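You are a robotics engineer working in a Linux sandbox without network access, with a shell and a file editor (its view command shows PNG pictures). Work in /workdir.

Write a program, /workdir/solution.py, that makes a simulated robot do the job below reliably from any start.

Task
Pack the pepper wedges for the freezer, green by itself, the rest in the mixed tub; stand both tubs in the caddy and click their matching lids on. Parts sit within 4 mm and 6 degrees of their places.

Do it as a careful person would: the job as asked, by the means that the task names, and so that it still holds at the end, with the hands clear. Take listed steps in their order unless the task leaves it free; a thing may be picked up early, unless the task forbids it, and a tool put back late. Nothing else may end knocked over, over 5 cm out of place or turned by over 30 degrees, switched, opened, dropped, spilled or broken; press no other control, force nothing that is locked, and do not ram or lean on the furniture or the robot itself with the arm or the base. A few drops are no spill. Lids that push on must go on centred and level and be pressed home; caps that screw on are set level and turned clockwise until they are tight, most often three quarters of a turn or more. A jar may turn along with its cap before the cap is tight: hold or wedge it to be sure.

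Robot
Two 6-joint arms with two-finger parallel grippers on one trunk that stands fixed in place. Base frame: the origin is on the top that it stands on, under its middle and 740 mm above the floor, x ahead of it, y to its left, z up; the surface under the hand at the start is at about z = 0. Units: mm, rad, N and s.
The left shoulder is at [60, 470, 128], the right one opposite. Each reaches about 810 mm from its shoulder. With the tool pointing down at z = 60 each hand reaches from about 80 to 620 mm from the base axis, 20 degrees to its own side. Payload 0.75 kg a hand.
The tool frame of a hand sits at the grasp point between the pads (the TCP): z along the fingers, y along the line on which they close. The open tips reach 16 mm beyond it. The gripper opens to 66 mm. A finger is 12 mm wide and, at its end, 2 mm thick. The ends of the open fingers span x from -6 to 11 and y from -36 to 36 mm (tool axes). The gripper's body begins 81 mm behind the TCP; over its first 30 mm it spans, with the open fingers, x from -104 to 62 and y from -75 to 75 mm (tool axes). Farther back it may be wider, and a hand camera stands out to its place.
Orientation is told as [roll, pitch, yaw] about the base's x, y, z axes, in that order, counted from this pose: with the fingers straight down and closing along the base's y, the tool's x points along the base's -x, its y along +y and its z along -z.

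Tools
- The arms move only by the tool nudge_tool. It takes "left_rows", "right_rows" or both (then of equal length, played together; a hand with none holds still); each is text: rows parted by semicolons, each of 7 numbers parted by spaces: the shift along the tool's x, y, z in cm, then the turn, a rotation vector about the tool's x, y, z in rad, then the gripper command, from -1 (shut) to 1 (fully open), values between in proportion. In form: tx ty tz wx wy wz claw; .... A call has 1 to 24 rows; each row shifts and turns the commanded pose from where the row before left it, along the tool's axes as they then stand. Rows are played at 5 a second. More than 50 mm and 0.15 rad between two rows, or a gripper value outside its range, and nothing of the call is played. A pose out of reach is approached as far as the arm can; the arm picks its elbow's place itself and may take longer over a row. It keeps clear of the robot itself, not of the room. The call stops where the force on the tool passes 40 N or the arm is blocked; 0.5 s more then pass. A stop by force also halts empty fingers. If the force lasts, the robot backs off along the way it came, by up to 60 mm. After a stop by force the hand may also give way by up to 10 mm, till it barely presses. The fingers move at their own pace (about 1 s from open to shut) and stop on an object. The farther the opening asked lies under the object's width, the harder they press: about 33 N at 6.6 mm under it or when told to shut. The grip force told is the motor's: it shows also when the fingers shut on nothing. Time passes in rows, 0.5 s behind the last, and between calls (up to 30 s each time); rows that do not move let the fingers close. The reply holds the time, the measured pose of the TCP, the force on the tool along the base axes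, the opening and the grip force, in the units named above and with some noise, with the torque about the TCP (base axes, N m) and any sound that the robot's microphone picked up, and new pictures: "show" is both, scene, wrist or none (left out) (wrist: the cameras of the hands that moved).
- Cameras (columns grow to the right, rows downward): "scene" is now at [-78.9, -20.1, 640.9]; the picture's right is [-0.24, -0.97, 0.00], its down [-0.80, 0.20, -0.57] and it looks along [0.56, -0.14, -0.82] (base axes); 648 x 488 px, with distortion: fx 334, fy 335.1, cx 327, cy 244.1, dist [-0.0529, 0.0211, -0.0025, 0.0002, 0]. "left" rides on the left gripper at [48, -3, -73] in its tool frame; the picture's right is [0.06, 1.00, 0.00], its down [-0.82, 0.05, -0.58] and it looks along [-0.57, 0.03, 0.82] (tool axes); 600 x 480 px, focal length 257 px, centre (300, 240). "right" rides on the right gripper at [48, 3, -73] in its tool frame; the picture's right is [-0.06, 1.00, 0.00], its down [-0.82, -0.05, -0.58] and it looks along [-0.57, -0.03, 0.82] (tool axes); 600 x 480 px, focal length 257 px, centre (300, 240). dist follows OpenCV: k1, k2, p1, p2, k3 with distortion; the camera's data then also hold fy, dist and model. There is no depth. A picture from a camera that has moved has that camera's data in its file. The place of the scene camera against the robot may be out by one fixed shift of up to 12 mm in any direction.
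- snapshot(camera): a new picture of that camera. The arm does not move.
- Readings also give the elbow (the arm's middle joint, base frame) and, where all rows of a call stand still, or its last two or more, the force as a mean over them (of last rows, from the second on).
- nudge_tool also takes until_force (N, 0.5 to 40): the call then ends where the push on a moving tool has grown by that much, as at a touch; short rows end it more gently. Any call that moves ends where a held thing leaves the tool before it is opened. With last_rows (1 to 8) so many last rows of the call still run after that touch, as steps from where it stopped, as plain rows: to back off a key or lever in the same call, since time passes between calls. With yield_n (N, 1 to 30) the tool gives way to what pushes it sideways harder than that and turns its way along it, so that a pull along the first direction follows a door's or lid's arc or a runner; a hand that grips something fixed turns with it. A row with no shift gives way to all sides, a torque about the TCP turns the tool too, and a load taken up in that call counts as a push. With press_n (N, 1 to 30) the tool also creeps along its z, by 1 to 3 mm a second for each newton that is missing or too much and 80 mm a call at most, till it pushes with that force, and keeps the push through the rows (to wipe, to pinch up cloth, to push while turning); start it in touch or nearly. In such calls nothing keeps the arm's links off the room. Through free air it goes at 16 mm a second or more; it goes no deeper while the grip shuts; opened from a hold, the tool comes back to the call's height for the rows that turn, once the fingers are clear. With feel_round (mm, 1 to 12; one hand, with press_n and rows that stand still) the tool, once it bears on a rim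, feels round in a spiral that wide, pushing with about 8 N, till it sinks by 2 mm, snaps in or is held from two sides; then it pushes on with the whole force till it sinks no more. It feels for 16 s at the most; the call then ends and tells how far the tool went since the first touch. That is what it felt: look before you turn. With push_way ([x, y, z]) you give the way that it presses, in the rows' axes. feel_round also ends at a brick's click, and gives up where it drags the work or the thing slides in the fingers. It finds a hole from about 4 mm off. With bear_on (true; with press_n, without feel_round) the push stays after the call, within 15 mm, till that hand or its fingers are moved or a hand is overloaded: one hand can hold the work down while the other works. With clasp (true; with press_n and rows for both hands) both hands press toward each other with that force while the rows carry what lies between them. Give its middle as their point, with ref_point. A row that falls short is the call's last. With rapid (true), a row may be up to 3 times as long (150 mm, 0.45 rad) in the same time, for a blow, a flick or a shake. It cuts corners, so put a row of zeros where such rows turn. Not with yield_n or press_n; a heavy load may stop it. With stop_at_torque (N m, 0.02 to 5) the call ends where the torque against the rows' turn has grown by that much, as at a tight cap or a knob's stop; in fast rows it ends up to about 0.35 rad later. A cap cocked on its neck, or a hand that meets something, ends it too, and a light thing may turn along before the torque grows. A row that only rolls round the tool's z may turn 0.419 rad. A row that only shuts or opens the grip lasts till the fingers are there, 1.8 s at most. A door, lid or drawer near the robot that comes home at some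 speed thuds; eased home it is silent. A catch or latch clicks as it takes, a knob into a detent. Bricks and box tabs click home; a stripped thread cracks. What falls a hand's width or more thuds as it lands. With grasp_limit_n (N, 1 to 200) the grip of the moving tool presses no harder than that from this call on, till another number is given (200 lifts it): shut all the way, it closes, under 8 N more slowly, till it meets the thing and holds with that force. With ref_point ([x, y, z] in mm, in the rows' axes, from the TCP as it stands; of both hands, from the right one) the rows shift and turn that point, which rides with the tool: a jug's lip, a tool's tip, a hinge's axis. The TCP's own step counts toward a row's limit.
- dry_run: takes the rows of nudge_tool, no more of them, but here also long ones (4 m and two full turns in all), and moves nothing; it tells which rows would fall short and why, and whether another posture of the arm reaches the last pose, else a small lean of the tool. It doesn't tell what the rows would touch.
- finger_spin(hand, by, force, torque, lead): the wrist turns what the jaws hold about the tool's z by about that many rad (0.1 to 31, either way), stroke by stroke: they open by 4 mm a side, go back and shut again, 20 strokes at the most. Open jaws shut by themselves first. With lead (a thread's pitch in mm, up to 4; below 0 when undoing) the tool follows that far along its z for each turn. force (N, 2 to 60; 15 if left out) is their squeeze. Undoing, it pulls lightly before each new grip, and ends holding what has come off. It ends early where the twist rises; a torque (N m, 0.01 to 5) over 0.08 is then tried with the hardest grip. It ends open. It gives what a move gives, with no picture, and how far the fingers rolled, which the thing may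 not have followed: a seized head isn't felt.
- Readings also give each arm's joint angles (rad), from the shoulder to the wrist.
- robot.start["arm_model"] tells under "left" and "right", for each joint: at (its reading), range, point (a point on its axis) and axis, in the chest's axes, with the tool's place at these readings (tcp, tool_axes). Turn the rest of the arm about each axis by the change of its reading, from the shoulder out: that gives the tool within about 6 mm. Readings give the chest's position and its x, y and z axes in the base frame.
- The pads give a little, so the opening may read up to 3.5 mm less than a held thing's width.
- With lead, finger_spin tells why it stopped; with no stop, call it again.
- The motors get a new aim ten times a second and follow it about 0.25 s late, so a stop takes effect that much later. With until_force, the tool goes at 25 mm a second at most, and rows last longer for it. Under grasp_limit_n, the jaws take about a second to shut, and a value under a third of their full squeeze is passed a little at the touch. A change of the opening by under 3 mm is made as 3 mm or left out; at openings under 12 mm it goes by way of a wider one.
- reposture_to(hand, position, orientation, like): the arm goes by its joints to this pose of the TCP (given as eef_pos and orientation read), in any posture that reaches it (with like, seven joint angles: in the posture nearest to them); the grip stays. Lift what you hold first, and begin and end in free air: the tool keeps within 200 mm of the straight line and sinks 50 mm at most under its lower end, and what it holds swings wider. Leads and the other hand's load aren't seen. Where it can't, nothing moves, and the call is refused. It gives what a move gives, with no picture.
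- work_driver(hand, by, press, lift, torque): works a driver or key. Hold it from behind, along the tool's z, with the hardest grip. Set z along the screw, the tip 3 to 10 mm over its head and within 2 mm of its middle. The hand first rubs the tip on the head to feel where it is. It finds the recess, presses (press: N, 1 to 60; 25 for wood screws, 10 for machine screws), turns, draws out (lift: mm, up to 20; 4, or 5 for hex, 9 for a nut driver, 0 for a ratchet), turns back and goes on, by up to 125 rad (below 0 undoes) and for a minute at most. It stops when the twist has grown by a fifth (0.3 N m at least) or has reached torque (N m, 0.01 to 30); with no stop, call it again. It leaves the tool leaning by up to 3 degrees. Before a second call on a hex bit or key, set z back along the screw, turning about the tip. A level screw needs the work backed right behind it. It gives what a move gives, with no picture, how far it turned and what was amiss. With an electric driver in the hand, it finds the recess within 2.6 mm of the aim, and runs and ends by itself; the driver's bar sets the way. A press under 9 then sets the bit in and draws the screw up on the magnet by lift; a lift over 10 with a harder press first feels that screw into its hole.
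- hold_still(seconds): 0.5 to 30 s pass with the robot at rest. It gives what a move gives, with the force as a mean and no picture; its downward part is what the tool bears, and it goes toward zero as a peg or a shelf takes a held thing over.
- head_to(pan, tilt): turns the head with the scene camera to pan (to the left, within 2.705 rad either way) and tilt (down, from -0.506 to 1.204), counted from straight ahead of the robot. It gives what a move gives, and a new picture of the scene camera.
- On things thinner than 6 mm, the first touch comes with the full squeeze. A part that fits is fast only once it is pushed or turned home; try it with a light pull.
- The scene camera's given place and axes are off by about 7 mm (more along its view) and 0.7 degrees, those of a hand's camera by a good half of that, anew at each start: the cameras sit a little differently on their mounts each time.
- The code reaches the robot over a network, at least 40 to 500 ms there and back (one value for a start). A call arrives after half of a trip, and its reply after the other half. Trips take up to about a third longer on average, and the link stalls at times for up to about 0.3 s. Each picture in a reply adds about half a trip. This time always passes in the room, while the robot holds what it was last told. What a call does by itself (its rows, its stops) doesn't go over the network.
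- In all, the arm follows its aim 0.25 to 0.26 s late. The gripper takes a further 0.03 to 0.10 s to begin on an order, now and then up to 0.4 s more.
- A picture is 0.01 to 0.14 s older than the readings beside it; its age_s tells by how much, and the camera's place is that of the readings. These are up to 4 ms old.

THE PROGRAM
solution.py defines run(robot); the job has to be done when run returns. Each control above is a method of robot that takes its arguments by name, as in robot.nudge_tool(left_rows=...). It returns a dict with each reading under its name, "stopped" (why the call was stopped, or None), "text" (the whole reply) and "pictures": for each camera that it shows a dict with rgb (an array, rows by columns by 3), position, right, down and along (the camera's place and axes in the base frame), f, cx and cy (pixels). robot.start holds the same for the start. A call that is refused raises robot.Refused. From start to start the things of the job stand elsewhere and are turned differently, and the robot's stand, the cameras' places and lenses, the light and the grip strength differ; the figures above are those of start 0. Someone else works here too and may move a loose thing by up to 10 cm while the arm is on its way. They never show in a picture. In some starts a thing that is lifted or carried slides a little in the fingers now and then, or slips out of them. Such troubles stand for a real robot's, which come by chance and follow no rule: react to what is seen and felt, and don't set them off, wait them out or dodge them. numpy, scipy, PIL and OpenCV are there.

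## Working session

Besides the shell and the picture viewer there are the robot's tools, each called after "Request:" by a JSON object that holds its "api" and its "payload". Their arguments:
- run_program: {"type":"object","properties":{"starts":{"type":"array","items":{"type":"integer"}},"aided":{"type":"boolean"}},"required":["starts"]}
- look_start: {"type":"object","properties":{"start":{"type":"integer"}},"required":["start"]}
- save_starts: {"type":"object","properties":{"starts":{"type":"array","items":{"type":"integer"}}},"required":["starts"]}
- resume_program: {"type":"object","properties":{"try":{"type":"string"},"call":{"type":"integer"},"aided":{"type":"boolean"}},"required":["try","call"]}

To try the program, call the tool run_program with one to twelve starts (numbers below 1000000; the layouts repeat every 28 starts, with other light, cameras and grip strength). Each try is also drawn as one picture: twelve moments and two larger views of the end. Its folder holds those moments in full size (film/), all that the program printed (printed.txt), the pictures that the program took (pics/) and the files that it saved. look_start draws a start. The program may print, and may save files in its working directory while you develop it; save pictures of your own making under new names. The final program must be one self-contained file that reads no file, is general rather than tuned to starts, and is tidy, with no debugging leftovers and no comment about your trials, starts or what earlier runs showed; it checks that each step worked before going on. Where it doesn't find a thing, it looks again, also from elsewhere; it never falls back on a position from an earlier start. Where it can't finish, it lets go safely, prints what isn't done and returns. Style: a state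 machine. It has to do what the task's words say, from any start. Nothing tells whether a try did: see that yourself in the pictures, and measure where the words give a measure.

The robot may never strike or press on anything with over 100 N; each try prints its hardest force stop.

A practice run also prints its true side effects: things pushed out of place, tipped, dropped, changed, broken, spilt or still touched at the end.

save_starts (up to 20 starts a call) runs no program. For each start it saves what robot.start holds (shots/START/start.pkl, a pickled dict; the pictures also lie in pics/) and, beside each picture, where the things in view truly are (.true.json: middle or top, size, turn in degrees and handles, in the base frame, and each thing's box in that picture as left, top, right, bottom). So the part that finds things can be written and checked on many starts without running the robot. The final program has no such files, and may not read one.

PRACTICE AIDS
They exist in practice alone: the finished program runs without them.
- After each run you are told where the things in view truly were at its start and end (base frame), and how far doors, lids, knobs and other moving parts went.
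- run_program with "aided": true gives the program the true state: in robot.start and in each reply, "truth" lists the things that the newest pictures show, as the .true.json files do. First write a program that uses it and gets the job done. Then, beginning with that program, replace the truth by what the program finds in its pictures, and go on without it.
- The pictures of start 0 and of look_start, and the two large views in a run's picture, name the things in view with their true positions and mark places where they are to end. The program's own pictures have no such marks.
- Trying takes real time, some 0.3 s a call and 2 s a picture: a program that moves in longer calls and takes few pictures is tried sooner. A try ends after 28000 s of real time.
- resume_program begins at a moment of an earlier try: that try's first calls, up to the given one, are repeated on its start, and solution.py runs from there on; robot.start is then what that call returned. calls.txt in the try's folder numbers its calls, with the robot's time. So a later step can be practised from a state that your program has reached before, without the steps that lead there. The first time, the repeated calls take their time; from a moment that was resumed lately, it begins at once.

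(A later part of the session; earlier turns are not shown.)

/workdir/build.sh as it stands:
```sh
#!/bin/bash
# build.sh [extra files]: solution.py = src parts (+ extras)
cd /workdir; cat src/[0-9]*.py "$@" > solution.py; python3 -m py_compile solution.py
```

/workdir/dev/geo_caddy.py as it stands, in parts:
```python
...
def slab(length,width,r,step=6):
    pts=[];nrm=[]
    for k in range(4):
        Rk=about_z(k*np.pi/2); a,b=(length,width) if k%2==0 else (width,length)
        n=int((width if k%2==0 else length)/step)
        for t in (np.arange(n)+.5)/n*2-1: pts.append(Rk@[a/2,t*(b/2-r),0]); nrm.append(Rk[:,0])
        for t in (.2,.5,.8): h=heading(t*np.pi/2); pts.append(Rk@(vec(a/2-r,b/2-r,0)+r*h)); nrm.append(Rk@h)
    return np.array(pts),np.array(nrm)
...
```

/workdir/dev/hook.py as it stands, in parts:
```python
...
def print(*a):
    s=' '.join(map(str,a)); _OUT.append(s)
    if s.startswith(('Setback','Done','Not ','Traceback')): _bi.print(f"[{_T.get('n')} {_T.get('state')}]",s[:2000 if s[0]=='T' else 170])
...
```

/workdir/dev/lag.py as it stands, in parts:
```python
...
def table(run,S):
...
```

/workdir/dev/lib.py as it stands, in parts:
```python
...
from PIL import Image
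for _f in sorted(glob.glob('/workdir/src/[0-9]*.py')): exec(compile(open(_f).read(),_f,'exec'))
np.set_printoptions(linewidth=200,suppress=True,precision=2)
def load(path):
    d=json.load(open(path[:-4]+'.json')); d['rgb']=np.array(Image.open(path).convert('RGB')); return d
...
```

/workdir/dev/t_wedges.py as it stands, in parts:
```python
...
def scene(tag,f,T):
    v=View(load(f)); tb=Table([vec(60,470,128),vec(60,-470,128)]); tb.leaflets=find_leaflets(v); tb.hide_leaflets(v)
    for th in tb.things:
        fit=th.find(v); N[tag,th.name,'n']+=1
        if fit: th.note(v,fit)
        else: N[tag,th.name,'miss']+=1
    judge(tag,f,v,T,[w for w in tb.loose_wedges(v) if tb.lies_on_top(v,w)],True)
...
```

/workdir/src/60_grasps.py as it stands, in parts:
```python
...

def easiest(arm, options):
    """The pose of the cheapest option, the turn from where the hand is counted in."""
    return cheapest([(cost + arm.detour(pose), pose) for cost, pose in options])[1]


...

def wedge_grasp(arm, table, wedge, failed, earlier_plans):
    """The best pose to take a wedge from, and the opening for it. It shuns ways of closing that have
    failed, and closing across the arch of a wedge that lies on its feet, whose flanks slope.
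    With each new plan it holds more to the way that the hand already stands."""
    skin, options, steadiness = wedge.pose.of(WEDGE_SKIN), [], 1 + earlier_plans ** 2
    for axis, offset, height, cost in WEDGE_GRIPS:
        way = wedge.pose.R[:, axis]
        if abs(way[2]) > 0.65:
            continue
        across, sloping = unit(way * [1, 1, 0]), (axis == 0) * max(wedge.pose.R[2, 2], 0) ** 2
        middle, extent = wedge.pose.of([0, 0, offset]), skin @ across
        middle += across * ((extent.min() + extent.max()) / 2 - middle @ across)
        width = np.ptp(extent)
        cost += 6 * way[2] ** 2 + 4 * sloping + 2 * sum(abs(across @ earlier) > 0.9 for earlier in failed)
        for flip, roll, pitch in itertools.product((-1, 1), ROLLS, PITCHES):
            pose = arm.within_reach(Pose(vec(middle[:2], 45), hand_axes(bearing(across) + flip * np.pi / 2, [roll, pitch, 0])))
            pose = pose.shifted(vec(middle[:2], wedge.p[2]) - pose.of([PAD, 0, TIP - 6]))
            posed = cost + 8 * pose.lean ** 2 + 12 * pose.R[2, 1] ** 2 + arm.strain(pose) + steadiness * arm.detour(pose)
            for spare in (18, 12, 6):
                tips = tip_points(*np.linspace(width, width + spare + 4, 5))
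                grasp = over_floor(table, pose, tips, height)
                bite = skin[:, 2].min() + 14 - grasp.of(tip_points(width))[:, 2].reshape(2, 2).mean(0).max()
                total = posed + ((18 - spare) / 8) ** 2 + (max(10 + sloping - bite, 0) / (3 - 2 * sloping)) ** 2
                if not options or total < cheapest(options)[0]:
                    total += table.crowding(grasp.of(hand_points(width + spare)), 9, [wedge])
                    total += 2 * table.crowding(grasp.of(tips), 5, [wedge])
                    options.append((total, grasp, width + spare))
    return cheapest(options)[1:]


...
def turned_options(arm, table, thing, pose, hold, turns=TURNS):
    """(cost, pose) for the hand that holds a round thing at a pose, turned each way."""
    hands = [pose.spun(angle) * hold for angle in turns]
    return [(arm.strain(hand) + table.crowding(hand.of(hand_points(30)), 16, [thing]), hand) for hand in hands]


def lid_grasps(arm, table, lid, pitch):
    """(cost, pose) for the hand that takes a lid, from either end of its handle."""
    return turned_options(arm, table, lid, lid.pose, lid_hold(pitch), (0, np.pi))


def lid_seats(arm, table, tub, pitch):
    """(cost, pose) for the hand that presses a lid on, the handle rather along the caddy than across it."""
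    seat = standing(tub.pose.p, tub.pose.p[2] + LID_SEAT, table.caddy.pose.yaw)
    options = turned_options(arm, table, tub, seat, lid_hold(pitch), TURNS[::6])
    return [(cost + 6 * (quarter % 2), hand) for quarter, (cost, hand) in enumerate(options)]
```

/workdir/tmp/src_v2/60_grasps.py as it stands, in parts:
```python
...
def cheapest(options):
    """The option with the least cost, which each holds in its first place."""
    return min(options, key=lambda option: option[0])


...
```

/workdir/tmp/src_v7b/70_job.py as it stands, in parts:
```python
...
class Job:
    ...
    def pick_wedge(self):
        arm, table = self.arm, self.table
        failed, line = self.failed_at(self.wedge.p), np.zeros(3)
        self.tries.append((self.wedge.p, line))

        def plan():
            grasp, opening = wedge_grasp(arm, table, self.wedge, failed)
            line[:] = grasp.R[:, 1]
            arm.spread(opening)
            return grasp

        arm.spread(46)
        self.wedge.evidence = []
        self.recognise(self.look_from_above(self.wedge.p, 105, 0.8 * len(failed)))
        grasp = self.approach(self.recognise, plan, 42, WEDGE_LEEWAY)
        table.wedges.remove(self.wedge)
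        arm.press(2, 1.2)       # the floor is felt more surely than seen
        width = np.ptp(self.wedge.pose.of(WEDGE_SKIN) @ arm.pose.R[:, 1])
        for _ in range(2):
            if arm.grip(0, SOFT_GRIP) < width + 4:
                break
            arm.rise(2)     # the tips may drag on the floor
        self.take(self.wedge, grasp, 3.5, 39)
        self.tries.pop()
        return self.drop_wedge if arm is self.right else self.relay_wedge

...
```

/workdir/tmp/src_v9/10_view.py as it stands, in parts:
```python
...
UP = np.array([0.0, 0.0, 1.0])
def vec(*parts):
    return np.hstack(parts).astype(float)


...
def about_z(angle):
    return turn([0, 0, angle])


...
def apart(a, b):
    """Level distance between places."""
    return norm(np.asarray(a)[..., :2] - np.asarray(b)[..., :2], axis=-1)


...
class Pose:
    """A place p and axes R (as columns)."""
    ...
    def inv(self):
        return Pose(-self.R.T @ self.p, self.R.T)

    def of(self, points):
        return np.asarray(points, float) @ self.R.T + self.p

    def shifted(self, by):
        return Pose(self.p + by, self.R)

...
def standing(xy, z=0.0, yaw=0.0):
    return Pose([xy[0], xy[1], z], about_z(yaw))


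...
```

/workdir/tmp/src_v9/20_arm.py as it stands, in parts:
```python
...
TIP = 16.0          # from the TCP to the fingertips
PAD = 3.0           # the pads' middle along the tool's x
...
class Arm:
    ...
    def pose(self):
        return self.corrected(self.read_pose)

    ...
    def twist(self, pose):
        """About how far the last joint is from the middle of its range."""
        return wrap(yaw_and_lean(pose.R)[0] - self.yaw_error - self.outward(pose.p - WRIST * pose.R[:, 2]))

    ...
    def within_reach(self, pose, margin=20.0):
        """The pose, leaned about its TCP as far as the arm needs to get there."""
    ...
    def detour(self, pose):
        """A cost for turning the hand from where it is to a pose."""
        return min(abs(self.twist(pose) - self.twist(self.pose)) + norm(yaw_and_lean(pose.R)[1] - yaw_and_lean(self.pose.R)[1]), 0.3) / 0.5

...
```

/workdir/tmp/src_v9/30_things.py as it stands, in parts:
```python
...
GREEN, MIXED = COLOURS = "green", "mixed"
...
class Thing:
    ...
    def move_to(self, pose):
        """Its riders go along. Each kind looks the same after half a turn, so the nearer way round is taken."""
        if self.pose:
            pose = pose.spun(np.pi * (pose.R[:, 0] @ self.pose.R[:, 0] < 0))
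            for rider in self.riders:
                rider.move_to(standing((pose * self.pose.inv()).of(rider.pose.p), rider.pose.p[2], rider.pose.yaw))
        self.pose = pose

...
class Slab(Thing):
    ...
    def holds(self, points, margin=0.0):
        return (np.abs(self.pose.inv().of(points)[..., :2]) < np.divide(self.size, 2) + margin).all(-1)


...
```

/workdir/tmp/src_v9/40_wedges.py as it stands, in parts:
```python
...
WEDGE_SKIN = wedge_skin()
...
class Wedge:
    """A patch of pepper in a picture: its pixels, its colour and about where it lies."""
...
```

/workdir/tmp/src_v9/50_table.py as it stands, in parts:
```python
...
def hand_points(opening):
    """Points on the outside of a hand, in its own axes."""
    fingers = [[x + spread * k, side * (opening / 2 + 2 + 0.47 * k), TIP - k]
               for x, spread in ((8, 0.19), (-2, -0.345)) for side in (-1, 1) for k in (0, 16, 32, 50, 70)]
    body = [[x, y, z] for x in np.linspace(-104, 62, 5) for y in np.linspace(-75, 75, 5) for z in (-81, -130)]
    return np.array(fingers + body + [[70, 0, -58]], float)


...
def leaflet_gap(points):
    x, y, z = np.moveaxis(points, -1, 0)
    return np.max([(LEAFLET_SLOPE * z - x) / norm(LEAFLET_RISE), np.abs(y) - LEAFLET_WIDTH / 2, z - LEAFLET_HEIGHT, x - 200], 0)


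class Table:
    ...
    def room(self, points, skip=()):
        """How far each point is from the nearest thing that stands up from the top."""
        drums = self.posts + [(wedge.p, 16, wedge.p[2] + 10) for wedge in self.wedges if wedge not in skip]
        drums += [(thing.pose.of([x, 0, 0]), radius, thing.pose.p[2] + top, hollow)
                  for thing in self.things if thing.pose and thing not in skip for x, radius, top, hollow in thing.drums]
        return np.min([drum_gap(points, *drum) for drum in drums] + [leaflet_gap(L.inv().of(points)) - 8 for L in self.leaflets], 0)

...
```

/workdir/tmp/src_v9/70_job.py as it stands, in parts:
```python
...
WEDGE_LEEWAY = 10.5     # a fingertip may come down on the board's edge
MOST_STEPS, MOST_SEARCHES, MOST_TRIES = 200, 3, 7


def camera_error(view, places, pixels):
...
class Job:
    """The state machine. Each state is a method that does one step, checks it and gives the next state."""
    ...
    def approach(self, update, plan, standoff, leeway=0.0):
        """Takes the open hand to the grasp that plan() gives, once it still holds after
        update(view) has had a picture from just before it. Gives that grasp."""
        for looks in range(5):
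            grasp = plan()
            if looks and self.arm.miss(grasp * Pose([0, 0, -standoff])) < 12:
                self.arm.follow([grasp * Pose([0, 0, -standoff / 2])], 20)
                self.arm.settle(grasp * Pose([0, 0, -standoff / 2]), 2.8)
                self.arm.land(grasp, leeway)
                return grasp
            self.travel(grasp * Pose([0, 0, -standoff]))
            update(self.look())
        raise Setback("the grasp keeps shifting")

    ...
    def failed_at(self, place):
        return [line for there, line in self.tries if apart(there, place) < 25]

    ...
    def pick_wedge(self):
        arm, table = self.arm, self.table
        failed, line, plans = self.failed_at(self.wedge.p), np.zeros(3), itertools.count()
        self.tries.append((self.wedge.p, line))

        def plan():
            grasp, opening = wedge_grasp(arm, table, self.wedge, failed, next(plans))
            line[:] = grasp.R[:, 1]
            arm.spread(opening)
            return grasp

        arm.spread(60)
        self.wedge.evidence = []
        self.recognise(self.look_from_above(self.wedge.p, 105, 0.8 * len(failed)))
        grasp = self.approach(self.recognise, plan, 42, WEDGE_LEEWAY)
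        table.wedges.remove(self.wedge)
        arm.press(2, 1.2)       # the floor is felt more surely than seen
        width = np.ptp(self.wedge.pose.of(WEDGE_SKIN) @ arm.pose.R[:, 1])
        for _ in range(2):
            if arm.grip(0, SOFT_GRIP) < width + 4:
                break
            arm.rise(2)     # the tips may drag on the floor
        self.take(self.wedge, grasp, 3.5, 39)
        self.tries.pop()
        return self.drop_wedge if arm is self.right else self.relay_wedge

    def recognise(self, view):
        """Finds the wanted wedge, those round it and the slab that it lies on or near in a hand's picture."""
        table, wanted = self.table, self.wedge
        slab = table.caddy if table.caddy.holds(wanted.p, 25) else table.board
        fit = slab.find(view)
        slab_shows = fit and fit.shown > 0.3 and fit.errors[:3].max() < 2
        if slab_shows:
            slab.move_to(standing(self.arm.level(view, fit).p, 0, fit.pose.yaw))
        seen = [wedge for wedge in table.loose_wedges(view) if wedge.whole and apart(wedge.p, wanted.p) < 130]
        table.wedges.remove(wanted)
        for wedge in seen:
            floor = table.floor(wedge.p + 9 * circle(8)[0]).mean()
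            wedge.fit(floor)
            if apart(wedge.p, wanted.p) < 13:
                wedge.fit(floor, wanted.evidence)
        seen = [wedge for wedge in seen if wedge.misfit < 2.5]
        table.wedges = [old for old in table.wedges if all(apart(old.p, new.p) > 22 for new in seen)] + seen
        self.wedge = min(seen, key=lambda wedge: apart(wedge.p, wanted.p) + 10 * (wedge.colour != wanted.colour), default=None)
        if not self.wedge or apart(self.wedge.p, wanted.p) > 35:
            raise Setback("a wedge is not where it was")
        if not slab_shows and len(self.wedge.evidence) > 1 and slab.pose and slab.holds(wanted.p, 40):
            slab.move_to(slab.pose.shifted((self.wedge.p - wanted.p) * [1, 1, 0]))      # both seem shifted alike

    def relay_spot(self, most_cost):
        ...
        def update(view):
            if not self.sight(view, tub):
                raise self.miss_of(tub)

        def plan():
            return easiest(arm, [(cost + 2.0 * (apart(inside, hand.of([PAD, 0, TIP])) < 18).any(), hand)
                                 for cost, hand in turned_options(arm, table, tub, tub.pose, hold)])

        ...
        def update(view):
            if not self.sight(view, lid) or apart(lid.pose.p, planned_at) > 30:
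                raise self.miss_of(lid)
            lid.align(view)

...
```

```bash
cd /workdir && sed -n '/pick_wedge/,$p' runs/046_start5052/trace.txt | cut -c1-190 | head -75; echo ...; tail -42 runs/046_start5052/trace.txt | cut -c1-190; grep leaflets runs/046_start5052/trace.txt | sed 's/.*leaflets//' | head -4
```

```text
[14] t=28 pick_wedge left ('mixed', array([488.3, 125.5,  12. ]))
     16 to [466.7 138.1 105. ] 2 miss [-1.1  1.3 -3.5] 0.5 lean 0 tw -2.4 F [-18.3, 16.0, -3.9]
     level tilt [-3.8  0.1  0. ] rise -4.0 trust 11 merit 0.75
     wedge [493.5 124.1   6.9] axis z 0.0 crown z 1.0 misfit 0.5 (array([-1.5,  0.1, -1.1]), [0.0, 15.0])
     18 to [468.6 142.9  60.6] 2 miss [ 0.6  1.1 -0.5] 0.4 lean 28 tw -2.6 F [13.7, -11.8, -2.0]
     wedge [490.1 120.    6.9] axis z 0.0 crown z 1.0 misfit 0.5 (array([-4.9, -4. , -1.1]), [0.0, 15.0])
     21 to [485.6 133.9  62.6] 3 miss [-0.   1.5 -0.5] 0.4 lean 17 tw -1.1 F [3.4, -2.2, 5.3]
     wedge [489.6 123.9   6.9] axis z 0.0 crown z 1.0 misfit 0.5 (array([-5.4, -0.1, -1.1]), [0.0, 15.0])
     24 to [470.1 142.1  63.1] 3 miss [-2.   0.4 -0.6] 0.2 lean 28 tw 0.5 F [3.2, -1.8, 7.2]
     wedge [489.1 117.9   6.9] axis z 0.0 crown z 1.0 misfit 0.5 (array([-5.9, -6.1, -1.1]), [0.0, 15.0])
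     27 to [484.7 131.9  62.6] 3 miss [ 1.3  1.5 -1.2] 0.2 lean 17 tw -1.1 F [4.0, -2.5, 6.0]
     wedge [489.8 124.3   6.9] axis z 0.0 crown z 1.0 misfit 0.5 (array([-5.2,  0.3, -1.1]), [0.0, 15.0])
     30 to [464.9 143.   60.6] 3 miss [ 1.9  0.5 -0.4] 0.2 lean 28 tw -2.6 F [1.6, -2.1, 5.5]
     wedge [490.1 120.    6.9] axis z 0.0 crown z 1.0 misfit 0.4 (array([-4.9, -4. , -1.1]), [0.0, 15.0])
Setback: the grasp keeps shifting
[31] t=70 recover left 
     grip (38.8,) 39.0
     33 to [454.3 153.7  90.7] 1 miss [ 0.3 -0.1  0.6] 0.5 lean 28 tw -2.6 F [13.3, -11.1, -3.0]
[33] t=74 survey left 
     35 to [280. 490. 260.] 2 miss [-2.6 -1.6 -1.6] 0.4 lean 0 tw -0.1 F [5.8, -0.5, -1.7]
     wedges [('m', 488, 126, 6), ('g', 351, 219, 5), ('g', 324, 73, 4), ('m', 245, 8, 6), ('g', 202, 30, 9), ('m', 176, 123, 4)] leaflets [array([481.2, 532.9]), array([ 481.9, -109.3])]
[36] t=82 pick_wedge left ('mixed', array([488.2, 125.6,  12. ]))
     38 to [466.6 138.2 105. ] 2 miss [ 0.9  2.5 -1.9] 0.7 lean 0 tw -2.4 F [-18.4, 15.8, -5.0]
     level tilt [-3.9  0.3  0. ] rise -5.3 trust 10 merit 0.74
     wedge [493.4 123.6   6.9] axis z 0.0 crown z 1.0 misfit 0.5 (array([-1.6, -0.4, -1.1]), [0.0, 15.0])
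     40 to [468.5 142.4  60.6] 2 miss [ 0.8  1.8 -1.3] 0.3 lean 28 tw -2.6 F [13.3, -12.8, -2.9]
     wedge [489.9 120.2   6.9] axis z 0.0 crown z 1.0 misfit 0.5 (array([-5.1, -3.8, -1.1]), [0.0, 15.0])
     43 to [485.4 134.2  62.6] 3 miss [0.6 0.7 0.4] 0.1 lean 17 tw -1.1 F [2.3, -2.2, 6.0]
     wedge [489.4 124.4   6.9] axis z 0.0 crown z 1.0 misfit 0.5 (array([-5.6,  0.4, -1.1]), [0.0, 15.0])
     46 to [470.  142.5  63.1] 3 miss [-2.  -0.6 -1.8] 0.5 lean 28 tw 0.5 F [3.3, -1.1, 5.3]
     wedge [488.4 118.2   6.9] axis z 0.0 crown z 1.0 misfit 0.5 (array([-6.6, -5.8, -1.1]), [0.0, 15.0])
     49 to [483.9 132.2  62.6] 3 miss [0.3 0.7 0.9] 0.2 lean 17 tw -1.1 F [3.2, -3.0, 6.1]
     wedge [489.4 124.3   6.9] axis z 0.0 crown z 1.0 misfit 0.6 (array([-5.6,  0.3, -1.1]), [0.0, 15.0])
     52 to [470.  142.4  63.1] 3 miss [-0.5 -0.4 -0.8] 0.4 lean 28 tw 0.5 F [2.7, -1.5, 5.8]
     wedge [488.6 118.1   6.9] axis z 0.0 crown z 1.0 misfit 0.5 (array([-6.4, -5.9, -1.1]), [0.0, 15.0])
Setback: the grasp keeps shifting
[53] t=124 recover left 
     grip (38.8,) 39.0
     55 to [457.1 151.8  90.9] 1 miss [-0.7  0.2  0.5] 0.4 lean 27 tw 0.5 F [12.5, -10.9, -4.2]
[55] t=128 survey left 
     56 to [280. 490. 260.] 2 miss [-3.9 -1.4 -2.2] 0.2 lean 0 tw -0.1 F [1.3, -1.0, -8.3]
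     wedges [('m', 488, 126, 6), ('g', 351, 219, 5), ('g', 324, 73, 3), ('m', 245, 8, 6), ('g', 202, 30, 9), ('m', 176, 123, 4)] leaflets [array([481.2, 532.8]), array([ 481.8, -109.3])]
[57] t=132 pick_wedge left ('mixed', array([488.2, 125.6,  12. ]))
     59 to [466.6 138.2 105. ] 2 miss [3.6 0.  3.9] 0.5 lean 0 tw -2.4 F [-19.3, 16.5, -4.8]
     level tilt [-3.9  0.2  0. ] rise -4.9 trust 11 merit 0.78
     wedge [493.4 123.4   6.9] axis z 0.0 crown z 1.0 misfit 0.5 (array([-1.6, -0.6, -1.1]), [0.0, 15.0])
     61 to [468.5 142.1  60.6] 2 miss [ 2.6 -0.6  3. ] 0.3 lean 28 tw -2.6 F [12.0, -11.5, -2.6]
     wedge [490.2 119.7   6.9] axis z 0.0 crown z 1.0 misfit 0.4 (array([-4.8, -4.3, -1.1]), [0.0, 15.0])
     64 to [485.7 133.7  62.6] 3 miss [ 2.7  2.3 -1.5] 0.2 lean 17 tw -1.1 F [3.5, -1.3, 5.6]
     wedge [489.7 124.4   6.9] axis z 0.0 crown z 1.0 misfit 0.6 (array([-5.3,  0.4, -1.1]), [0.0, 15.0])
     67 to [464.8 143.2  60.6] 3 miss [ 1.4  2.8 -0.7] 0.3 lean 28 tw -2.6 F [2.4, -3.4, 5.7]
     wedge [489.6 120.    6.9] axis z 0.0 crown z 1.0 misfit 0.4 (array([-5.4, -4. , -1.1]), [0.0, 15.0])
     70 to [485.1 133.9  62.6] 3 miss [-1.5  1.7 -2.1] 0.2 lean 17 tw -1.1 F [3.2, -1.5, 6.2]
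     wedge [489.5 124.3   6.9] axis z 0.0 crown z 1.0 misfit 0.6 (array([-5.5,  0.3, -1.1]), [0.0, 15.0])
     73 to [470.  142.4  63.1] 3 miss [-1.8 -1.7  1.7] 0.3 lean 28 tw 0.5 F [4.3, -0.8, 6.3]
     wedge [488.3 118.2   6.9] axis z 0.0 crown z 1.0 misfit 0.5 (array([-6.7, -5.8, -1.1]), [0.0, 15.0])
Setback: the grasp keeps shifting
[74] t=173 recover left 
     grip (38.8,) 39.0
     76 to [456.9 149.9  90.9] 1 miss [ 0.2 -1.   1.4] 0.3 lean 28 tw 0.5 F [13.0, -11.6, -3.1]
[76] t=178 survey left 
     77 to [280. 490. 260.] 2 miss [ 2.7  2.  -4.1] 0.6 lean 0 tw -0.1 F [2.4, -1.4, -8.1]
     wedges [('m', 488, 126, 6), ('g', 351, 219, 5), ('g', 324, 73, 3), ('m', 245, 8, 6), ('g', 202, 29, 9), ('m', 176, 123, 4)] leaflets [array([481.2, 532.9]), array([ 481.9, -109.3])]
[78] t=182 pick_wedge left ('mixed', array([488.3, 125.5,  12. ]))
     80 to [466.7 138.1 105. ] 2 miss [-2.   0.5 -2.9] 0.5 lean 0 tw -2.4 F [-17.1, 15.8, -3.9]
     level tilt [-4.   0.2  0. ] rise -5.3 trust 10 merit 0.73
     wedge [493.1 123.7   6.9] axis z 0.0 crown z 1.0 misfit 0.4 (array([-1.9, -0.3, -1.1]), [0.0, 15.0])
     82 to [468.2 142.4  60.6] 2 miss [-0.1 -0.5  0.8] 0.2 lean 28 tw -2.6 F [13.5, -12.4, -2.5]
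     wedge [489.6 120.1   6.9] axis z 0.0 crown z 1.0 misfit 0.4 (array([-5.4, -3.9, -1.1]), [0.0, 15.0])
     85 to [485.1 134.1  62.6] 3 miss [-1.4  1.3  0.6] 0.3 lean 17 tw -1.1 F [2.7, -2.2, 5.8]
     wedge [489.3 124.6   6.9] axis z 0.0 crown z 1.0 misfit 0.5 (array([-5.7,  0.6, -1.1]), [0.0, 15.0])
     88 to [464.4 143.3  60.6] 3 miss [-0.5  2.6 -1.3] 0.4 lean 28 tw -2.6 F [1.4, -1.4, 5.4]
     wedge [489.7 120.1   6.9] axis z 0.0 crown z 1.0 misfit 0.4 (array([-5.3, -3.9, -1.1]), [0.0, 15.0])
     91 to [485.2 134.1  62.6] 3 miss [-0.5 -2.1 -0.5] 0.3 lean 17 tw -1.1 F [1.2, -2.4, 5.2]
     wedge [489.5 124.3   6.9] axis z 0.0 crown z 1.0 misfit 0.5 (array([-5.5,  0.3, -1.1]), [0.0, 15.0])
...
[122] t=299 survey left 
     123 to [280. 490. 260.] 2 miss [-2.1 -1.6 -1.7] 0.5 lean 0 tw -0.1 F [1.7, -1.6, -8.5]
     wedges [('m', 488, 126, 6), ('g', 351, 219, 6), ('g', 324, 73, 3), ('m', 245, 8, 6), ('g', 202, 30, 9), ('m', 176, 123, 4)] leaflets [array([481.2, 532.9]), array([ 481.9, -109.3])]
[124] t=305 pick_wedge left ('mixed', array([488.3, 125.5,  12. ]))
     126 to [466.7 138.1 105. ] 2 miss [ 0.9 -0.6  0.5] 0.3 lean 0 tw -2.4 F [-18.2, 15.8, -5.2]
     level tilt [-3.9  0.2  0. ] rise -4.7 trust 10 merit 0.78
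     wedge [493.  123.5   6.9] axis z 0.0 crown z 1.0 misfit 0.4 (array([-2. , -0.5, -1.1]), [0.0, 15.0])
     128 to [468.1 142.3  60.6] 2 miss [1.4 1.8 1.9] 0.2 lean 28 tw -2.6 F [12.6, -12.0, -3.5]
     wedge [489.7 120.    6.9] axis z 0.0 crown z 1.0 misfit 0.4 (array([-5.3, -4. , -1.1]), [0.0, 15.0])
     131 to [485.2 133.9  62.6] 3 miss [1.  1.  1.2] 0.1 lean 17 tw -1.1 F [3.3, -3.1, 6.0]
     wedge [489.4 124.6   6.9] axis z 0.0 crown z 1.0 misfit 0.5 (array([-5.6,  0.6, -1.1]), [0.0, 15.0])
     134 to [464.5 143.4  60.6] 3 miss [2.2 1.3 1.6] 0.5 lean 28 tw -2.6 F [2.0, -1.7, 5.2]
     wedge [489.6 120.1   6.9] axis z 0.0 crown z 1.0 misfit 0.4 (array([-5.4, -3.9, -1.1]), [0.0, 15.0])
     137 to [485.1 134.   62.6] 3 miss [-0.1 -0.1  0.4] 0.2 lean 17 tw -1.1 F [2.4, -2.0, 4.6]
     wedge [489.4 124.8   6.9] axis z 0.0 crown z 1.0 misfit 0.6 (array([-5.6,  0.8, -1.1]), [0.0, 15.0])
     140 to [464.5 143.6  60.6] 3 miss [2.3 1.4 1.7] 0.3 lean 28 tw -2.6 F [2.9, -2.9, 5.2]
     wedge [489.6 120.1   6.9] axis z 0.0 crown z 1.0 misfit 0.4 (array([-5.4, -3.9, -1.1]), [0.0, 15.0])
Setback: the grasp keeps shifting
[141] t=345 recover left 
     grip (38.8,) 39.0
     143 to [454.8 155.   90.2] 1 miss [-0.9 -0.1  0.1] 0.2 lean 28 tw -2.6 F [13.1, -11.2, -3.1]
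[143] t=349 survey left 
     145 to [280. 490. 260.] 2 miss [ 0.7 -0.7 -1.1] 0.7 lean 0 tw -0.1 F [6.0, -1.0, -2.1]
     wedges [('m', 488, 126, 6), ('g', 351, 219, 5), ('g', 324, 73, 3), ('m', 245, 8, 6), ('g', 202, 30, 9), ('m', 176, 123, 4)] leaflets [array([481.2, 532.9]), array([ 481.9, -109.3])]
[146] t=358 pick_wedge left ('mixed', array([488.2, 125.6,  12. ]))
     148 to [466.6 138.2 105. ] 2 miss [-1.5  0.4  0.1] 0.3 lean 0 tw -2.4 F [-18.0, 16.4, -4.1]
     level tilt [-3.9  0.1  0. ] rise -4.7 trust 10 merit 0.75
     wedge [493.1 123.4   6.9] axis z 0.0 crown z 1.0 misfit 0.4 (array([-1.9, -0.6, -1.1]), [0.0, 15.0])
     152 to [497.5 148.3  56.3] 5 miss [ 2.5 -0.5 -3.4] 0.3 lean 24 tw 1.9 F [3.0, -2.5, 5.6]
     wedge [492.1 124.    6.9] axis z 0.0 crown z 1.0 misfit 0.3 (array([-2.9,  0. , -1.1]), [0.0, 15.0])
     154 to [495.  140.5  37.1] 1 miss [ 0.2 -1.8 -2.7] 0.3 lean 24 tw 1.9 F [4.5, -1.5, 5.4]
     155 to [493.8 133.7  21.6] 1 miss [-1.6  0.5 -0.6] 0.6 lean 24 tw 1.9 F [-7.1, 4.7, 3.0]
     156 to [493.5 132.1  17.9] 1 miss [-0.2  0.3  0.4] 0.2 lean 24 tw 1.9 F [-3.2, 2.3, 3.7]
     press (2, 1.2) None moved [ 1.8 -1.5 -9.5] F [4.0, -2.2, 5.2]
     grip (0, 6) 32.4
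     159 to [491.  130.9  38.1] 1 miss [0.9 1.3 0.6] 0.6 lean 24 tw 1.9 F [-2.0, -0.3, -8.1]
[159] t=393 relay_wedge left 
     162 to [290.   30.   55.5] 5 miss [ 2.6 -0.3 -3.9] 0.6 lean 0 tw -0.9 F [1.5, -3.1, 5.6]
     163 to [290.   30.   34.5] 1 miss [ 2.1 -1.7 -1.5] 0.6 lean 0 tw -0.9 F [2.0, -5.8, 5.1]
     164 to [290.   30.   30.5] 1 miss [ 0.  -0.5  1.5] 0.5 lean 0 tw -0.9 F [5.8, -11.2, -0.8]
     grip (34.5,) 34.7
     166 to [289.6  30.4  67.3] 1 miss [ 0.3  0.2 -1.6] 0.3 lean 0 tw -0.9 F [-0.7, 2.3, -8.8]
 [array([511. , 555.6]), array([513.6, -68.1])]
 [array([481.2, 532.9]), array([ 481.8, -109.3])]
 [array([481.2, 532.9]), array([ 481.9, -109.3])]
 [array([481.2, 532.8]), array([ 481.8, -109.3])]
```

```bash
cd /workdir && grep -h "leaflets" runs/03[0-9]_*/trace.txt 2>/dev/null | wc -l; python3 - <<'E'
import pickle,json,glob,re,numpy as np,types,sys
src=''.join(open(f).read() for f in sorted(glob.glob('src/[0-9]*.py')))
G={}; exec(src,G); globals().update(G)
np.set_printoptions(precision=1,suppress=True,linewidth=200)
t=json.load(open(glob.glob('shots/12/pics/*scene.true.json')[0]))
print([x for x in (t if isinstance(t,list) else t['things']) if 'leaflet' in x['name']][:1])
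R=types.SimpleNamespace(start=pickle.load(open('shots/12/start.pkl','rb')))
job=Job(R); arm=job.left; tb=job.table
def mk(p):
    w=Wedge.__new__(Wedge); w.p=vec(p); w.pose=Pose(w.p,about_z(np.radians(170+90))); w.colour=MIXED; return w
def body_room(g,o,L):
    tb.leaflets=L; P=g.of(hand_points(o)); r=tb.room(P)+8; return round(r[:20].min(),1),round(r[20:].min(),1)
est=[standing(vec(481.8,-109.3))]; true=[standing(vec(489,-121))]
for yaw in (170,260):
  for p in ([493.5,124.1,6.9],[490.1,120,6.9],[489.6,124,6.9],[489,118,6.9]):
    w=mk(p); w.pose=Pose(w.p,about_z(np.radians(yaw))); tb.leaflets=est
    g,o=wedge_grasp(arm,tb,w,[],0)
    gt=g.shifted(vec(495,124,6.9)-w.p)
    print(yaw,p,'tw %.1f lean %.0f open %.0f'%(arm.twist(g),np.degrees(g.lean),o),'room est',body_room(g,o,est),'true',body_room(gt,o,true))
# leaflet errors in instrumented runs
for f in sorted(glob.glob('runs/0[2-4]*/trace.txt')):
    L=[l for l in open(f) if 'leaflets' in l]
    if len(L)<2: continue
    lg=pickle.load(open(f.replace('trace.txt','log.pkl'),'rb'))
    T=[x['centre'] for e in lg for x in e['reply'].get('truth') or [] if 'leaflet' in x['name'] and x['centre'][1]<200]
    P=[vec([float(v) for v in m.split(',')]) for m in re.findall(r'array\(\[([^\]]*)\]',L[1].split('leaflets')[1])]
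    P=[p for p in P if p[1]<200]
    if T and P: print(P[0]-T[0][:2],end=' ')
E
```

```text
184
[{'name': 'leaflet', 'centre': [582.0, -121.0, 133.0], 'size': [420.0, 193.0, 265.0], 'yaw': -90.0, 'tilt': 0, 'foot_top_z': [0.0, 265.0], 'box': [197, 77, 389, 231]}]
170 [493.5, 124.1, 6.9] tw 0.5 lean 28 open 31 room est (np.float64(7.7), np.float64(9.8)) true (np.float64(16.3), np.float64(17.7))
170 [490.1, 120, 6.9] tw -1.1 lean 17 open 39 room est (np.float64(3.6), np.float64(0.8)) true (np.float64(19.3), np.float64(2.9))
170 [489.6, 124, 6.9] tw 0.5 lean 28 open 31 room est (np.float64(7.6), np.float64(13.3)) true (np.float64(16.3), np.float64(17.7))
170 [489, 118, 6.9] tw -1.1 lean 17 open 39 room est (np.float64(1.6), np.float64(1.8)) true (np.float64(19.3), np.float64(2.9))
260 [493.5, 124.1, 6.9] tw 2.0 lean 21 open 37 room est (np.float64(17.2), np.float64(13.5)) true (np.float64(28.8), np.float64(18.6))
260 [490.1, 120, 6.9] tw 2.0 lean 21 open 37 room est (np.float64(13.1), np.float64(16.6)) true (np.float64(28.8), np.float64(18.6))
260 [489.6, 124, 6.9] tw 2.0 lean 21 open 37 room est (np.float64(17.1), np.float64(17.0)) true (np.float64(28.8), np.float64(18.6))
260 [489, 118, 6.9] tw -1.2 lean 28 open 37 room est (np.float64(12.5), np.float64(19.4)) true (np.float64(30.2), np.float64(20.5))
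[-89.6  -4.6] [-105.     8.6] [-93.1   5.5] [-90.9   1.3] [-95.5   5.3] [-104.6    9. ] [-101.5    0. ] [-97.2   7.2] [-104.5   -3.1] [-104.2   -8. ] [-101.8   10.6] [-97.6   0.1] [-106.7    7.1] [-104.4   -3.2] [-91.9   0.9] [-98.4  -8.6] [-94.3  -2.7] [-94.   5.] [-90.4   1.1] [-91.6  -6.6] [-102.4   -4.9] [-96.7  -0.9] [-108.2    5.7] [-87.8   2.6] [-91.6   7.8] [-101.1   -4.3] [-95.5  -2.8] [-90.3  -4.7] [-95.    0.1] [-91.9  -6. ] [-94.8   4.4] [-91.1   2.5] [-91.9  -6. ] [-95.   -0.7] [-90.2  -2.6] [-94.7  -2.4] [-103.6   -4.9] [-94.9   4.2] [-90.    2.4] [-94.1  -6.8] [-96.3   2.1] [-95.5   0.7] [-94.1  -1.3] [-93.4  -0.3] [-109.5   -1.2] [-92.8  -2.4] [-91.1   3.3] [-105.8   -3.7] [-96.    0.2] [-92.1   3.9] [-88.4   3.1] [-95.8  -0.9] [-103.9   -3.6] [-90.6   0.7] [-95.2  -0.4] [-93.2  -2.7] [-91.6   3.4] [-96.1  -0.4] [-92.1  -2.5] [-95.2  -0.1] [-100.2   11.7] 
```

```bash
cd /workdir && python3 - <<'E'
def sub(p,pairs):
    s=open(p).read()
    for a,b in pairs:
        assert s.count(a)==1,(p,a,s.count(a)); s=s.replace(a,b)
    open(p,'w').write(s)
sub('src/60_grasps.py',[
('''def easiest(arm, options):
    """The pose of the cheapest option, the turn from where the hand is counted in."""
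    return cheapest([(cost + arm.detour(pose), pose) for cost, pose in options])[1]''',
'''def easiest(arm, options, steadiness=1):
    """The pose of the cheapest option, the turn from where the hand is counted in so many times."""
    return cheapest([(cost + steadiness * arm.detour(pose), pose) for cost, pose in options])[1]'''),
('''def wedge_grasp(arm, table, wedge, failed, earlier_plans):
    """The best pose to take a wedge from, and the opening for it. It shuns ways of closing that have
    failed, and closing across the arch of a wedge that lies on its feet, whose flanks slope.
    With each new plan it holds more to the way that the hand already stands."""
    skin, options, steadiness = wedge.pose.of(WEDGE_SKIN), [], 1 + earlier_plans ** 2
''','''def wedge_grasp(arm, table, wedge, failed, steadiness):
    """The best pose to take a wedge from, and the opening for it. It shuns ways of closing that have
    failed, and closing across the arch of a wedge that lies on its feet, whose flanks slope."""
    skin, options = wedge.pose.of(WEDGE_SKIN), []
''')])
sub('src/70_job.py',[
('''MOST_STEPS, MOST_SEARCHES, MOST_TRIES = 200, 3, 7
''','''MOST_STEPS, MOST_SEARCHES, MOST_TRIES = 200, 3, 7
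STEADINESS = 1, 2, 16, 80, 250      # with each new look, a plan holds more to the way that the hand already stands
'''),
('''        """Takes the open hand to the grasp that plan() gives, once it still holds after
        update(view) has had a picture from just before it. Gives that grasp."""
        for looks in range(5):
            grasp = plan()
''','''        """Takes the open hand to the grasp that plan(steadiness) gives, once it still holds after
        update(view) has had a picture from just before it. Gives that grasp."""
        for looks, steadiness in enumerate(STEADINESS):
            grasp = plan(steadiness)
'''),
('''        failed, line, plans = self.failed_at(self.wedge.p), np.zeros(3), itertools.count()
''','''        failed, line = self.failed_at(self.wedge.p), np.zeros(3)
'''),
('''        def plan():
            grasp, opening = wedge_grasp(arm, table, self.wedge, failed, next(plans))
''','''        def plan(steadiness):
            grasp, opening = wedge_grasp(arm, table, self.wedge, failed, steadiness)
'''),
('''        if not slab_shows and len(self.wedge.evidence) > 1 and slab.pose and slab.holds(wanted.p, 40):
            slab.move_to(slab.pose.shifted((self.wedge.p - wanted.p) * [1, 1, 0]))      # both seem shifted alike
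''','''        if len(self.wedge.evidence) > 1:        # seen from a new side, all things round the wedge seem shifted alike
            shift = (self.wedge.p - wanted.p) * [1, 1, 0]
            table.leaflets = [leaflet.shifted(shift * (leaflet_gap(leaflet.inv().of(wanted.p)) < 70)) for leaflet in table.leaflets]
            if not slab_shows and slab.pose and slab.holds(wanted.p, 40):
                slab.move_to(slab.pose.shifted(shift))
'''),
('''        def plan():
            return easiest(arm, [(cost + 2.0 * (apart(inside, hand.of([PAD, 0, TIP])) < 18).any(), hand)
                                 for cost, hand in turned_options(arm, table, tub, tub.pose, hold)])
''','''        def plan(steadiness):
            return easiest(arm, [(cost + 2.0 * (apart(inside, hand.of([PAD, 0, TIP])) < 18).any(), hand)
                                 for cost, hand in turned_options(arm, table, tub, tub.pose, hold)], steadiness)
'''),
('''        for looks in range(5):
            hover = easiest(arm, lid_seats(arm, self.table, tub, self.lid_pitch)).shifted(28 * UP)
''','''        for looks, steadiness in enumerate(STEADINESS):
            hover = easiest(arm, lid_seats(arm, self.table, tub, self.lid_pitch), steadiness).shifted(28 * UP)
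'''),
('''        def plan():
            return arm.within_reach(easiest(arm, lid_grasps(arm, self.table, lid, self.lid_pitch)), 0)
''','''        def plan(steadiness):
            return arm.within_reach(easiest(arm, lid_grasps(arm, self.table, lid, self.lid_pitch), steadiness), 0)
''')])
E
grep -n "itertools\|def plan" src/*.py dev/hook.py; ./build.sh dev/hook.py dev/only_hard.py
```

```text
src/00_head.py:3:import itertools
src/60_grasps.py:56:        for flip, roll, pitch in itertools.product((-1, 1), ROLLS, PITCHES):
src/70_job.py:306:        def plan(steadiness):
src/70_job.py:408:        def plan(steadiness):
src/70_job.py:508:        def plan(steadiness):
```

Request:
{"api": "run_program", "payload": {"starts": [5052,5038,12], "aided": true}}

```text
start 5052: the program ran to its end; ended at 71 s after 32 calls; force stops 0; side effects: none; picture: runs/047_start5052/film.png
truly, at the start (base frame, mm): freezer caddy middle [345.0, -120.0, 11.0], turned -8.0 degrees; green pepper tub middle [201.0, -307.0, 27.0], turned 89.0 degrees; mixed pepper tub middle [415.0, -268.0, 27.0], turned 84.0 degrees; green pepper wedge middle [193.0, 28.0, 23.0], turned -67.0 degrees; green pepper wedge middle [357.0, 220.0, 8.0], turned 173.0 degrees; green pepper wedge middle [322.0, 70.0, 18.0], turned 4.0 degrees; red pepper wedge middle [171.0, 122.0, 18.0], turned 107.0 degrees; orange pepper wedge middle [238.0, 8.0, 18.0], turned -125.0 degrees; yellow pepper wedge middle [495.0, 124.0, 8.0], turned 170.0 degrees; tub lid middle [445.0, -426.0, 13.0], turned 178.0 degrees; tub lid middle [242.0, -454.0, 13.0], turned -146.0 degrees; small white chopping board middle [262.0, 76.0, 5.0], turned -82.0 degrees; leaflet middle [582.0, -121.0, 133.0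], turned -90.0 degrees; rice ball middle [393.0, 329.0, 23.0], turned 50.0 degrees; rice ball middle [323.0, 339.0, 23.0], turned -20.0 degrees; rice ball middle [253.0, 329.0, 23.0], turned -90.0 degrees
truly, at the end (base frame, mm): freezer caddy middle [345.0, -120.0, 11.0], turned -8.0 degrees; green pepper tub middle [201.0, -307.0, 27.0], turned 89.0 degrees; mixed pepper tub middle [415.0, -268.0, 27.0], turned 84.0 degrees; green pepper wedge middle [193.0, 28.0, 23.0], turned -67.0 degrees; green pepper wedge middle [322.0, 70.0, 18.0], turned 4.0 degrees; red pepper wedge middle [171.0, 122.0, 18.0], turned 107.0 degrees; orange pepper wedge middle [238.0, 8.0, 18.0], turned -125.0 degrees; yellow pepper wedge middle [202.0, -54.0, 8.0], turned 70.0 degrees; tub lid middle [445.0, -426.0, 13.0], turned 178.0 degrees; tub lid middle [242.0, -454.0, 13.0], turned -146.0 degrees; small white chopping board middle [262.0, 76.0, 5.0], turned -82.0 degrees; leaflet middle [582.0, -121.0, 133.0], turned -90.0 degrees; rice ball middle [253.0, 329.0, 23.0], turned -90.0 degrees; oblong plate middle [323.0, 334.0, 6.0], turned -90.0 degrees; rice ball middle [393.0, 329.0, 23.0], turned 50.0 degrees
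yaw errors L -1.3 R 1.0
left over []
calls 32 t 70.8 cpu 5 MB 160

start 5038: the program ran to its end; ended at 147 s after 67 calls; force stops 0; side effects: none; picture: runs/047_start5038/film.png
truly, at the start (base frame, mm): freezer caddy middle [197.0, -100.0, 11.0], turned -180.0 degrees; green pepper tub middle [107.0, -242.0, 27.0], turned -116.0 degrees; mixed pepper tub middle [328.0, -237.0, 27.0], turned -103.0 degrees; green pepper wedge middle [188.0, 53.0, 18.0], turned -113.0 degrees; green pepper wedge middle [272.0, 192.0, 18.0], turned -147.0 degrees; green pepper wedge middle [455.0, 0.0, 8.0], turned -177.0 degrees; red pepper wedge middle [202.0, 163.0, 23.0], turned -106.0 degrees; orange pepper wedge middle [308.0, 36.0, 11.0], turned 23.0 degrees; yellow pepper wedge middle [491.0, 116.0, 8.0], turned 4.0 degrees; tub lid middle [485.0, -437.0, 13.0], turned 137.0 degrees; tub lid middle [315.0, -433.0, 13.0], turned -174.0 degrees; small white chopping board middle [278.0, 131.0, 5.0], turned -86.0 degrees; leaflet middle [582.0, -121.0, 133.0], turned -90.0 degrees; rice ball middle [393.0, 329.0, 23.0], turned 50.0 degrees; rice ball middle [323.0, 339.0, 23.0], turned -20.0 degrees; rice ball middle [253.0, 329.0, 23.0], turned -90.0 degrees
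truly, at the end (base frame, mm): freezer caddy middle [197.0, -100.0, 11.0], turned -180.0 degrees; green pepper tub middle [107.0, -242.0, 27.0], turned -116.0 degrees; mixed pepper tub middle [329.0, -244.0, 27.0], turned -102.0 degrees; green pepper wedge middle [188.0, 53.0, 18.0], turned -113.0 degrees; green pepper wedge middle [272.0, 192.0, 18.0], turned -147.0 degrees; green pepper wedge middle [455.0, 0.0, 8.0], turned -177.0 degrees; red pepper wedge middle [202.0, 163.0, 23.0], turned -106.0 degrees; orange pepper wedge middle [316.0, -250.0, 15.0], turned -56.0 degrees; yellow pepper wedge middle [253.0, 5.0, 7.0], turned 66.0 degrees; tub lid middle [485.0, -437.0, 13.0], turned 137.0 degrees; tub lid middle [315.0, -433.0, 13.0], turned -174.0 degrees; pepper roaster middle [308.0, 559.0, 16.0], turned -90.0 degrees; leaflet middle [582.0, -121.0, 133.0], turned -90.0 degrees; rice ball middle [323.0, 339.0, 23.0], turned -20.0 degrees; rice ball middle [253.0, 329.0, 23.0], turned -90.0 degrees; oblong plate middle [323.0, 334.0, 6.0], turned -90.0 degrees
yaw errors L -0.5 R -0.4
[28 relay_wedge] Setback: the left hand stopped in row 9 (left hand): the held thing left the tool; the commanded pose is now the measured one
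left over []
calls 67 t 146.9 cpu 8 MB 161

start 12: the program ran to its end; ended at 71 s after 32 calls; force stops 0; side effects: none; picture: runs/047_start12/film.png
truly, at the start (base frame, mm): freezer caddy middle [345.0, -120.0, 11.0], turned -8.0 degrees; green pepper tub middle [201.0, -307.0, 27.0], turned 89.0 degrees; mixed pepper tub middle [415.0, -268.0, 27.0], turned 84.0 degrees; green pepper wedge middle [193.0, 28.0, 23.0], turned -67.0 degrees; green pepper wedge middle [357.0, 220.0, 8.0], turned 173.0 degrees; green pepper wedge middle [322.0, 70.0, 18.0], turned 4.0 degrees; red pepper wedge middle [171.0, 122.0, 18.0], turned 107.0 degrees; orange pepper wedge middle [238.0, 8.0, 18.0], turned -125.0 degrees; yellow pepper wedge middle [495.0, 124.0, 8.0], turned 170.0 degrees; tub lid middle [445.0, -426.0, 13.0], turned 178.0 degrees; tub lid middle [242.0, -454.0, 13.0], turned -146.0 degrees; small white chopping board middle [262.0, 76.0, 5.0], turned -82.0 degrees; leaflet middle [582.0, -121.0, 133.0], turned -90.0 degrees; rice ball middle [393.0, 329.0, 23.0], turned 50.0 degrees; rice ball middle [323.0, 339.0, 23.0], turned -20.0 degrees; rice ball middle [253.0, 329.0, 23.0], turned -90.0 degrees
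truly, at the end (base frame, mm): freezer caddy middle [345.0, -120.0, 11.0], turned -8.0 degrees; green pepper tub middle [201.0, -307.0, 27.0], turned 89.0 degrees; mixed pepper tub middle [415.0, -268.0, 27.0], turned 84.0 degrees; green pepper wedge middle [193.0, 28.0, 23.0], turned -67.0 degrees; green pepper wedge middle [357.0, 220.0, 8.0], turned 173.0 degrees; red pepper wedge middle [171.0, 122.0, 18.0], turned 107.0 degrees; orange pepper wedge middle [238.0, 8.0, 18.0], turned -125.0 degrees; yellow pepper wedge middle [293.0, 34.0, 18.0], turned 63.0 degrees; tub lid middle [445.0, -426.0, 13.0], turned 178.0 degrees; tub lid middle [242.0, -454.0, 13.0], turned -146.0 degrees; small white chopping board middle [262.0, 76.0, 5.0], turned -82.0 degrees; rice ball middle [253.0, 329.0, 23.0], turned -90.0 degrees; oblong plate middle [323.0, 334.0, 6.0], turned -90.0 degrees; rice ball middle [323.0, 339.0, 23.0], turned -20.0 degrees; rice ball middle [393.0, 329.0, 23.0], turned 50.0 degrees; leaflet middle [582.0, -121.0, 133.0], turned -90.0 degrees
yaw errors L -1.1 R 1.0
left over []
calls 32 t 71.1 cpu 5 MB 161
```

```bash
cd /workdir && for s in 5052 5038; do sed -n '/pick_wedge/,$p' runs/047_start$s/trace.txt | cut -c1-170 | head -22; echo; done; ./build.sh && cp solution.py tmp/solution_v10.py && rm -rf tmp/src_v10 && cp -r src tmp/src_v10
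```

```text
[14] t=28 pick_wedge left ('mixed', array([488.5, 126.1,  12. ]))
     16 to [466.9 138.6 105. ] 2 miss [-2.8  0.4 -3.3] 0.5 lean 0 tw -2.4 F [-18.5, 15.5, -4.7]
     level tilt [-3.9  0.1  0. ] rise -4.4 trust 11 merit 0.74
     wedge [493.3 124.    6.9] axis z 0.0 crown z 1.0 misfit 0.5 (array([-1.7,  0. , -1.1]), [0.0, 15.0])
     19 to [473.8 142.1  63.1] 5 miss [-2.9 -1.2  0.4] 0.5 lean 28 tw 0.5 F [-0.5, 1.6, 4.7]
     wedge [489.  118.2   6.9] axis z 0.0 crown z 1.0 misfit 0.5 (array([-6. , -5.8, -1.1]), [0.0, 15.0])
     21 to [477.1 130.1  44.5] 1 miss [-0.2 -2.5  1.2] 0.3 lean 28 tw 0.5 F [-10.9, 11.2, 2.8]
     22 to [483.2 125.   29.4] 1 miss [ 0.5 -0.8  1.3] 0.2 lean 28 tw 0.5 F [-12.2, 10.6, 2.4]
     23 to [484.6 123.8  25.9] 1 miss [ 0.9 -0.3  0.6] 0.2 lean 28 tw 0.5 F [-12.7, 9.7, 2.1]
     press (2, 1.2) None moved [ 2.8 -1.6 -8.7] F [-5.6, 5.1, 4.4]
     grip (0, 6) 26.1
     26 to [488.7 121.7  48. ] 1 miss [-1.2  2.7 -3.7] 0.6 lean 29 tw 0.5 F [-1.2, 2.1, -8.3]
[26] t=57 relay_wedge left 
     28 to [200.6 -59.8  52.5] 3 miss [ 0.   0.1 -0.5] 0.6 lean 5 tw -0.6 F [1.0, -4.9, 4.8]
     29 to [200.9 -59.8  31.4] 1 miss [ 0.4  0.2 -0.7] 0.3 lean 5 tw -0.6 F [1.1, -5.8, 5.5]
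     30 to [200.6 -59.8  27.5] 1 miss [0.9 0.3 1.2] 0.1 lean 5 tw -0.6 F [1.2, -2.6, 4.6]
     grip (34.1,) 34.3
     32 to [204.2 -59.2  63.1] 1 miss [-1.3  2.1 -1.7] 0.5 lean 4 tw -0.6 F [-1.3, 1.9, -8.1]

[14] t=28 pick_wedge left ('mixed', array([489.3, 120.2,  12. ]))
     16 to [489.3 120.2 105. ] 2 miss [-0.4 -1.5 -4.2] 0.6 lean 6 tw -2.4 F [-18.5, 15.5, -4.6]
     level tilt [-0.7  0.5  0. ] rise -8.1 trust 10 merit 0.76
     wedge [491.  118.6   6.9] axis z 0.0 crown z 1.0 misfit 0.4 (array([ 0. ,  2.6, -1.1]), [0.0, 15.0])
     20 to [491.  143.9  56.3] 5 miss [ 0.2  0.6 -3.6] 0.2 lean 24 tw 2.1 F [2.9, -1.7, 5.2]
     wedge [490.2 117.8   6.9] axis z 0.0 crown z 1.0 misfit 0.3 (array([-0.8,  1.8, -1.1]), [0.0, 15.0])
     22 to [488.7 134.5  37.1] 1 miss [-0.5  0.4 -2.5] 0.4 lean 24 tw 2.2 F [2.7, -2.0, 4.6]
     23 to [489.3 127.6  21.6] 1 miss [ 0.6 -0.6 -0.3] 0.4 lean 24 tw 2.2 F [-12.8, 9.2, 3.2]
     24 to [489.5 125.9  17.9] 1 miss [-0.9 -0.6 -1.4] 0.3 lean 24 tw 2.2 F [3.0, -1.4, 4.3]
     press (2, 1.2) None moved [ 0.4 -0.5 -8.1] F [3.6, -0.2, 9.9]
     grip (0, 6) 32.7
     27 to [486.6 123.4  38.2] 1 miss [1.2 0.2 0.2] 0.5 lean 25 tw 2.2 F [-1.0, 0.8, -7.3]
[27] t=63 relay_wedge left 
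   ! 28 nudge_tool stopped in row 9 (left hand): the held thing left the tool; the commanded pose is now the measured one None
Setback: the left hand stopped in row 9 (left hand): the held thing left the tool; the commanded pose is now the measured one
[28] t=67 recover left 
     grip (0,) 0.0
     grip (8.0,) 8.0
     31 to [406.9 146.5 123.8] 1 miss [2.3 1.7 0. ] 0.4 lean 24 tw 2.2 F [0.3, -1.7, -6.7]
[31] t=72 survey left 
     32 to [280. 490. 260.] 2 miss [-1.8 -0.7 -4.3] 0.3 lean 0 tw -0.1 F [6.3, 0.7, -0.3]
     wedges [('m', 532, 194, 5), ('g', 454, 2, 2), ('m', 309, 39, 2), ('g', 275, 195, 4), ('g', 194, 52, 5)] leaflets [array([485.5, 542.3]), array([ 494.1, -116. ])]
```

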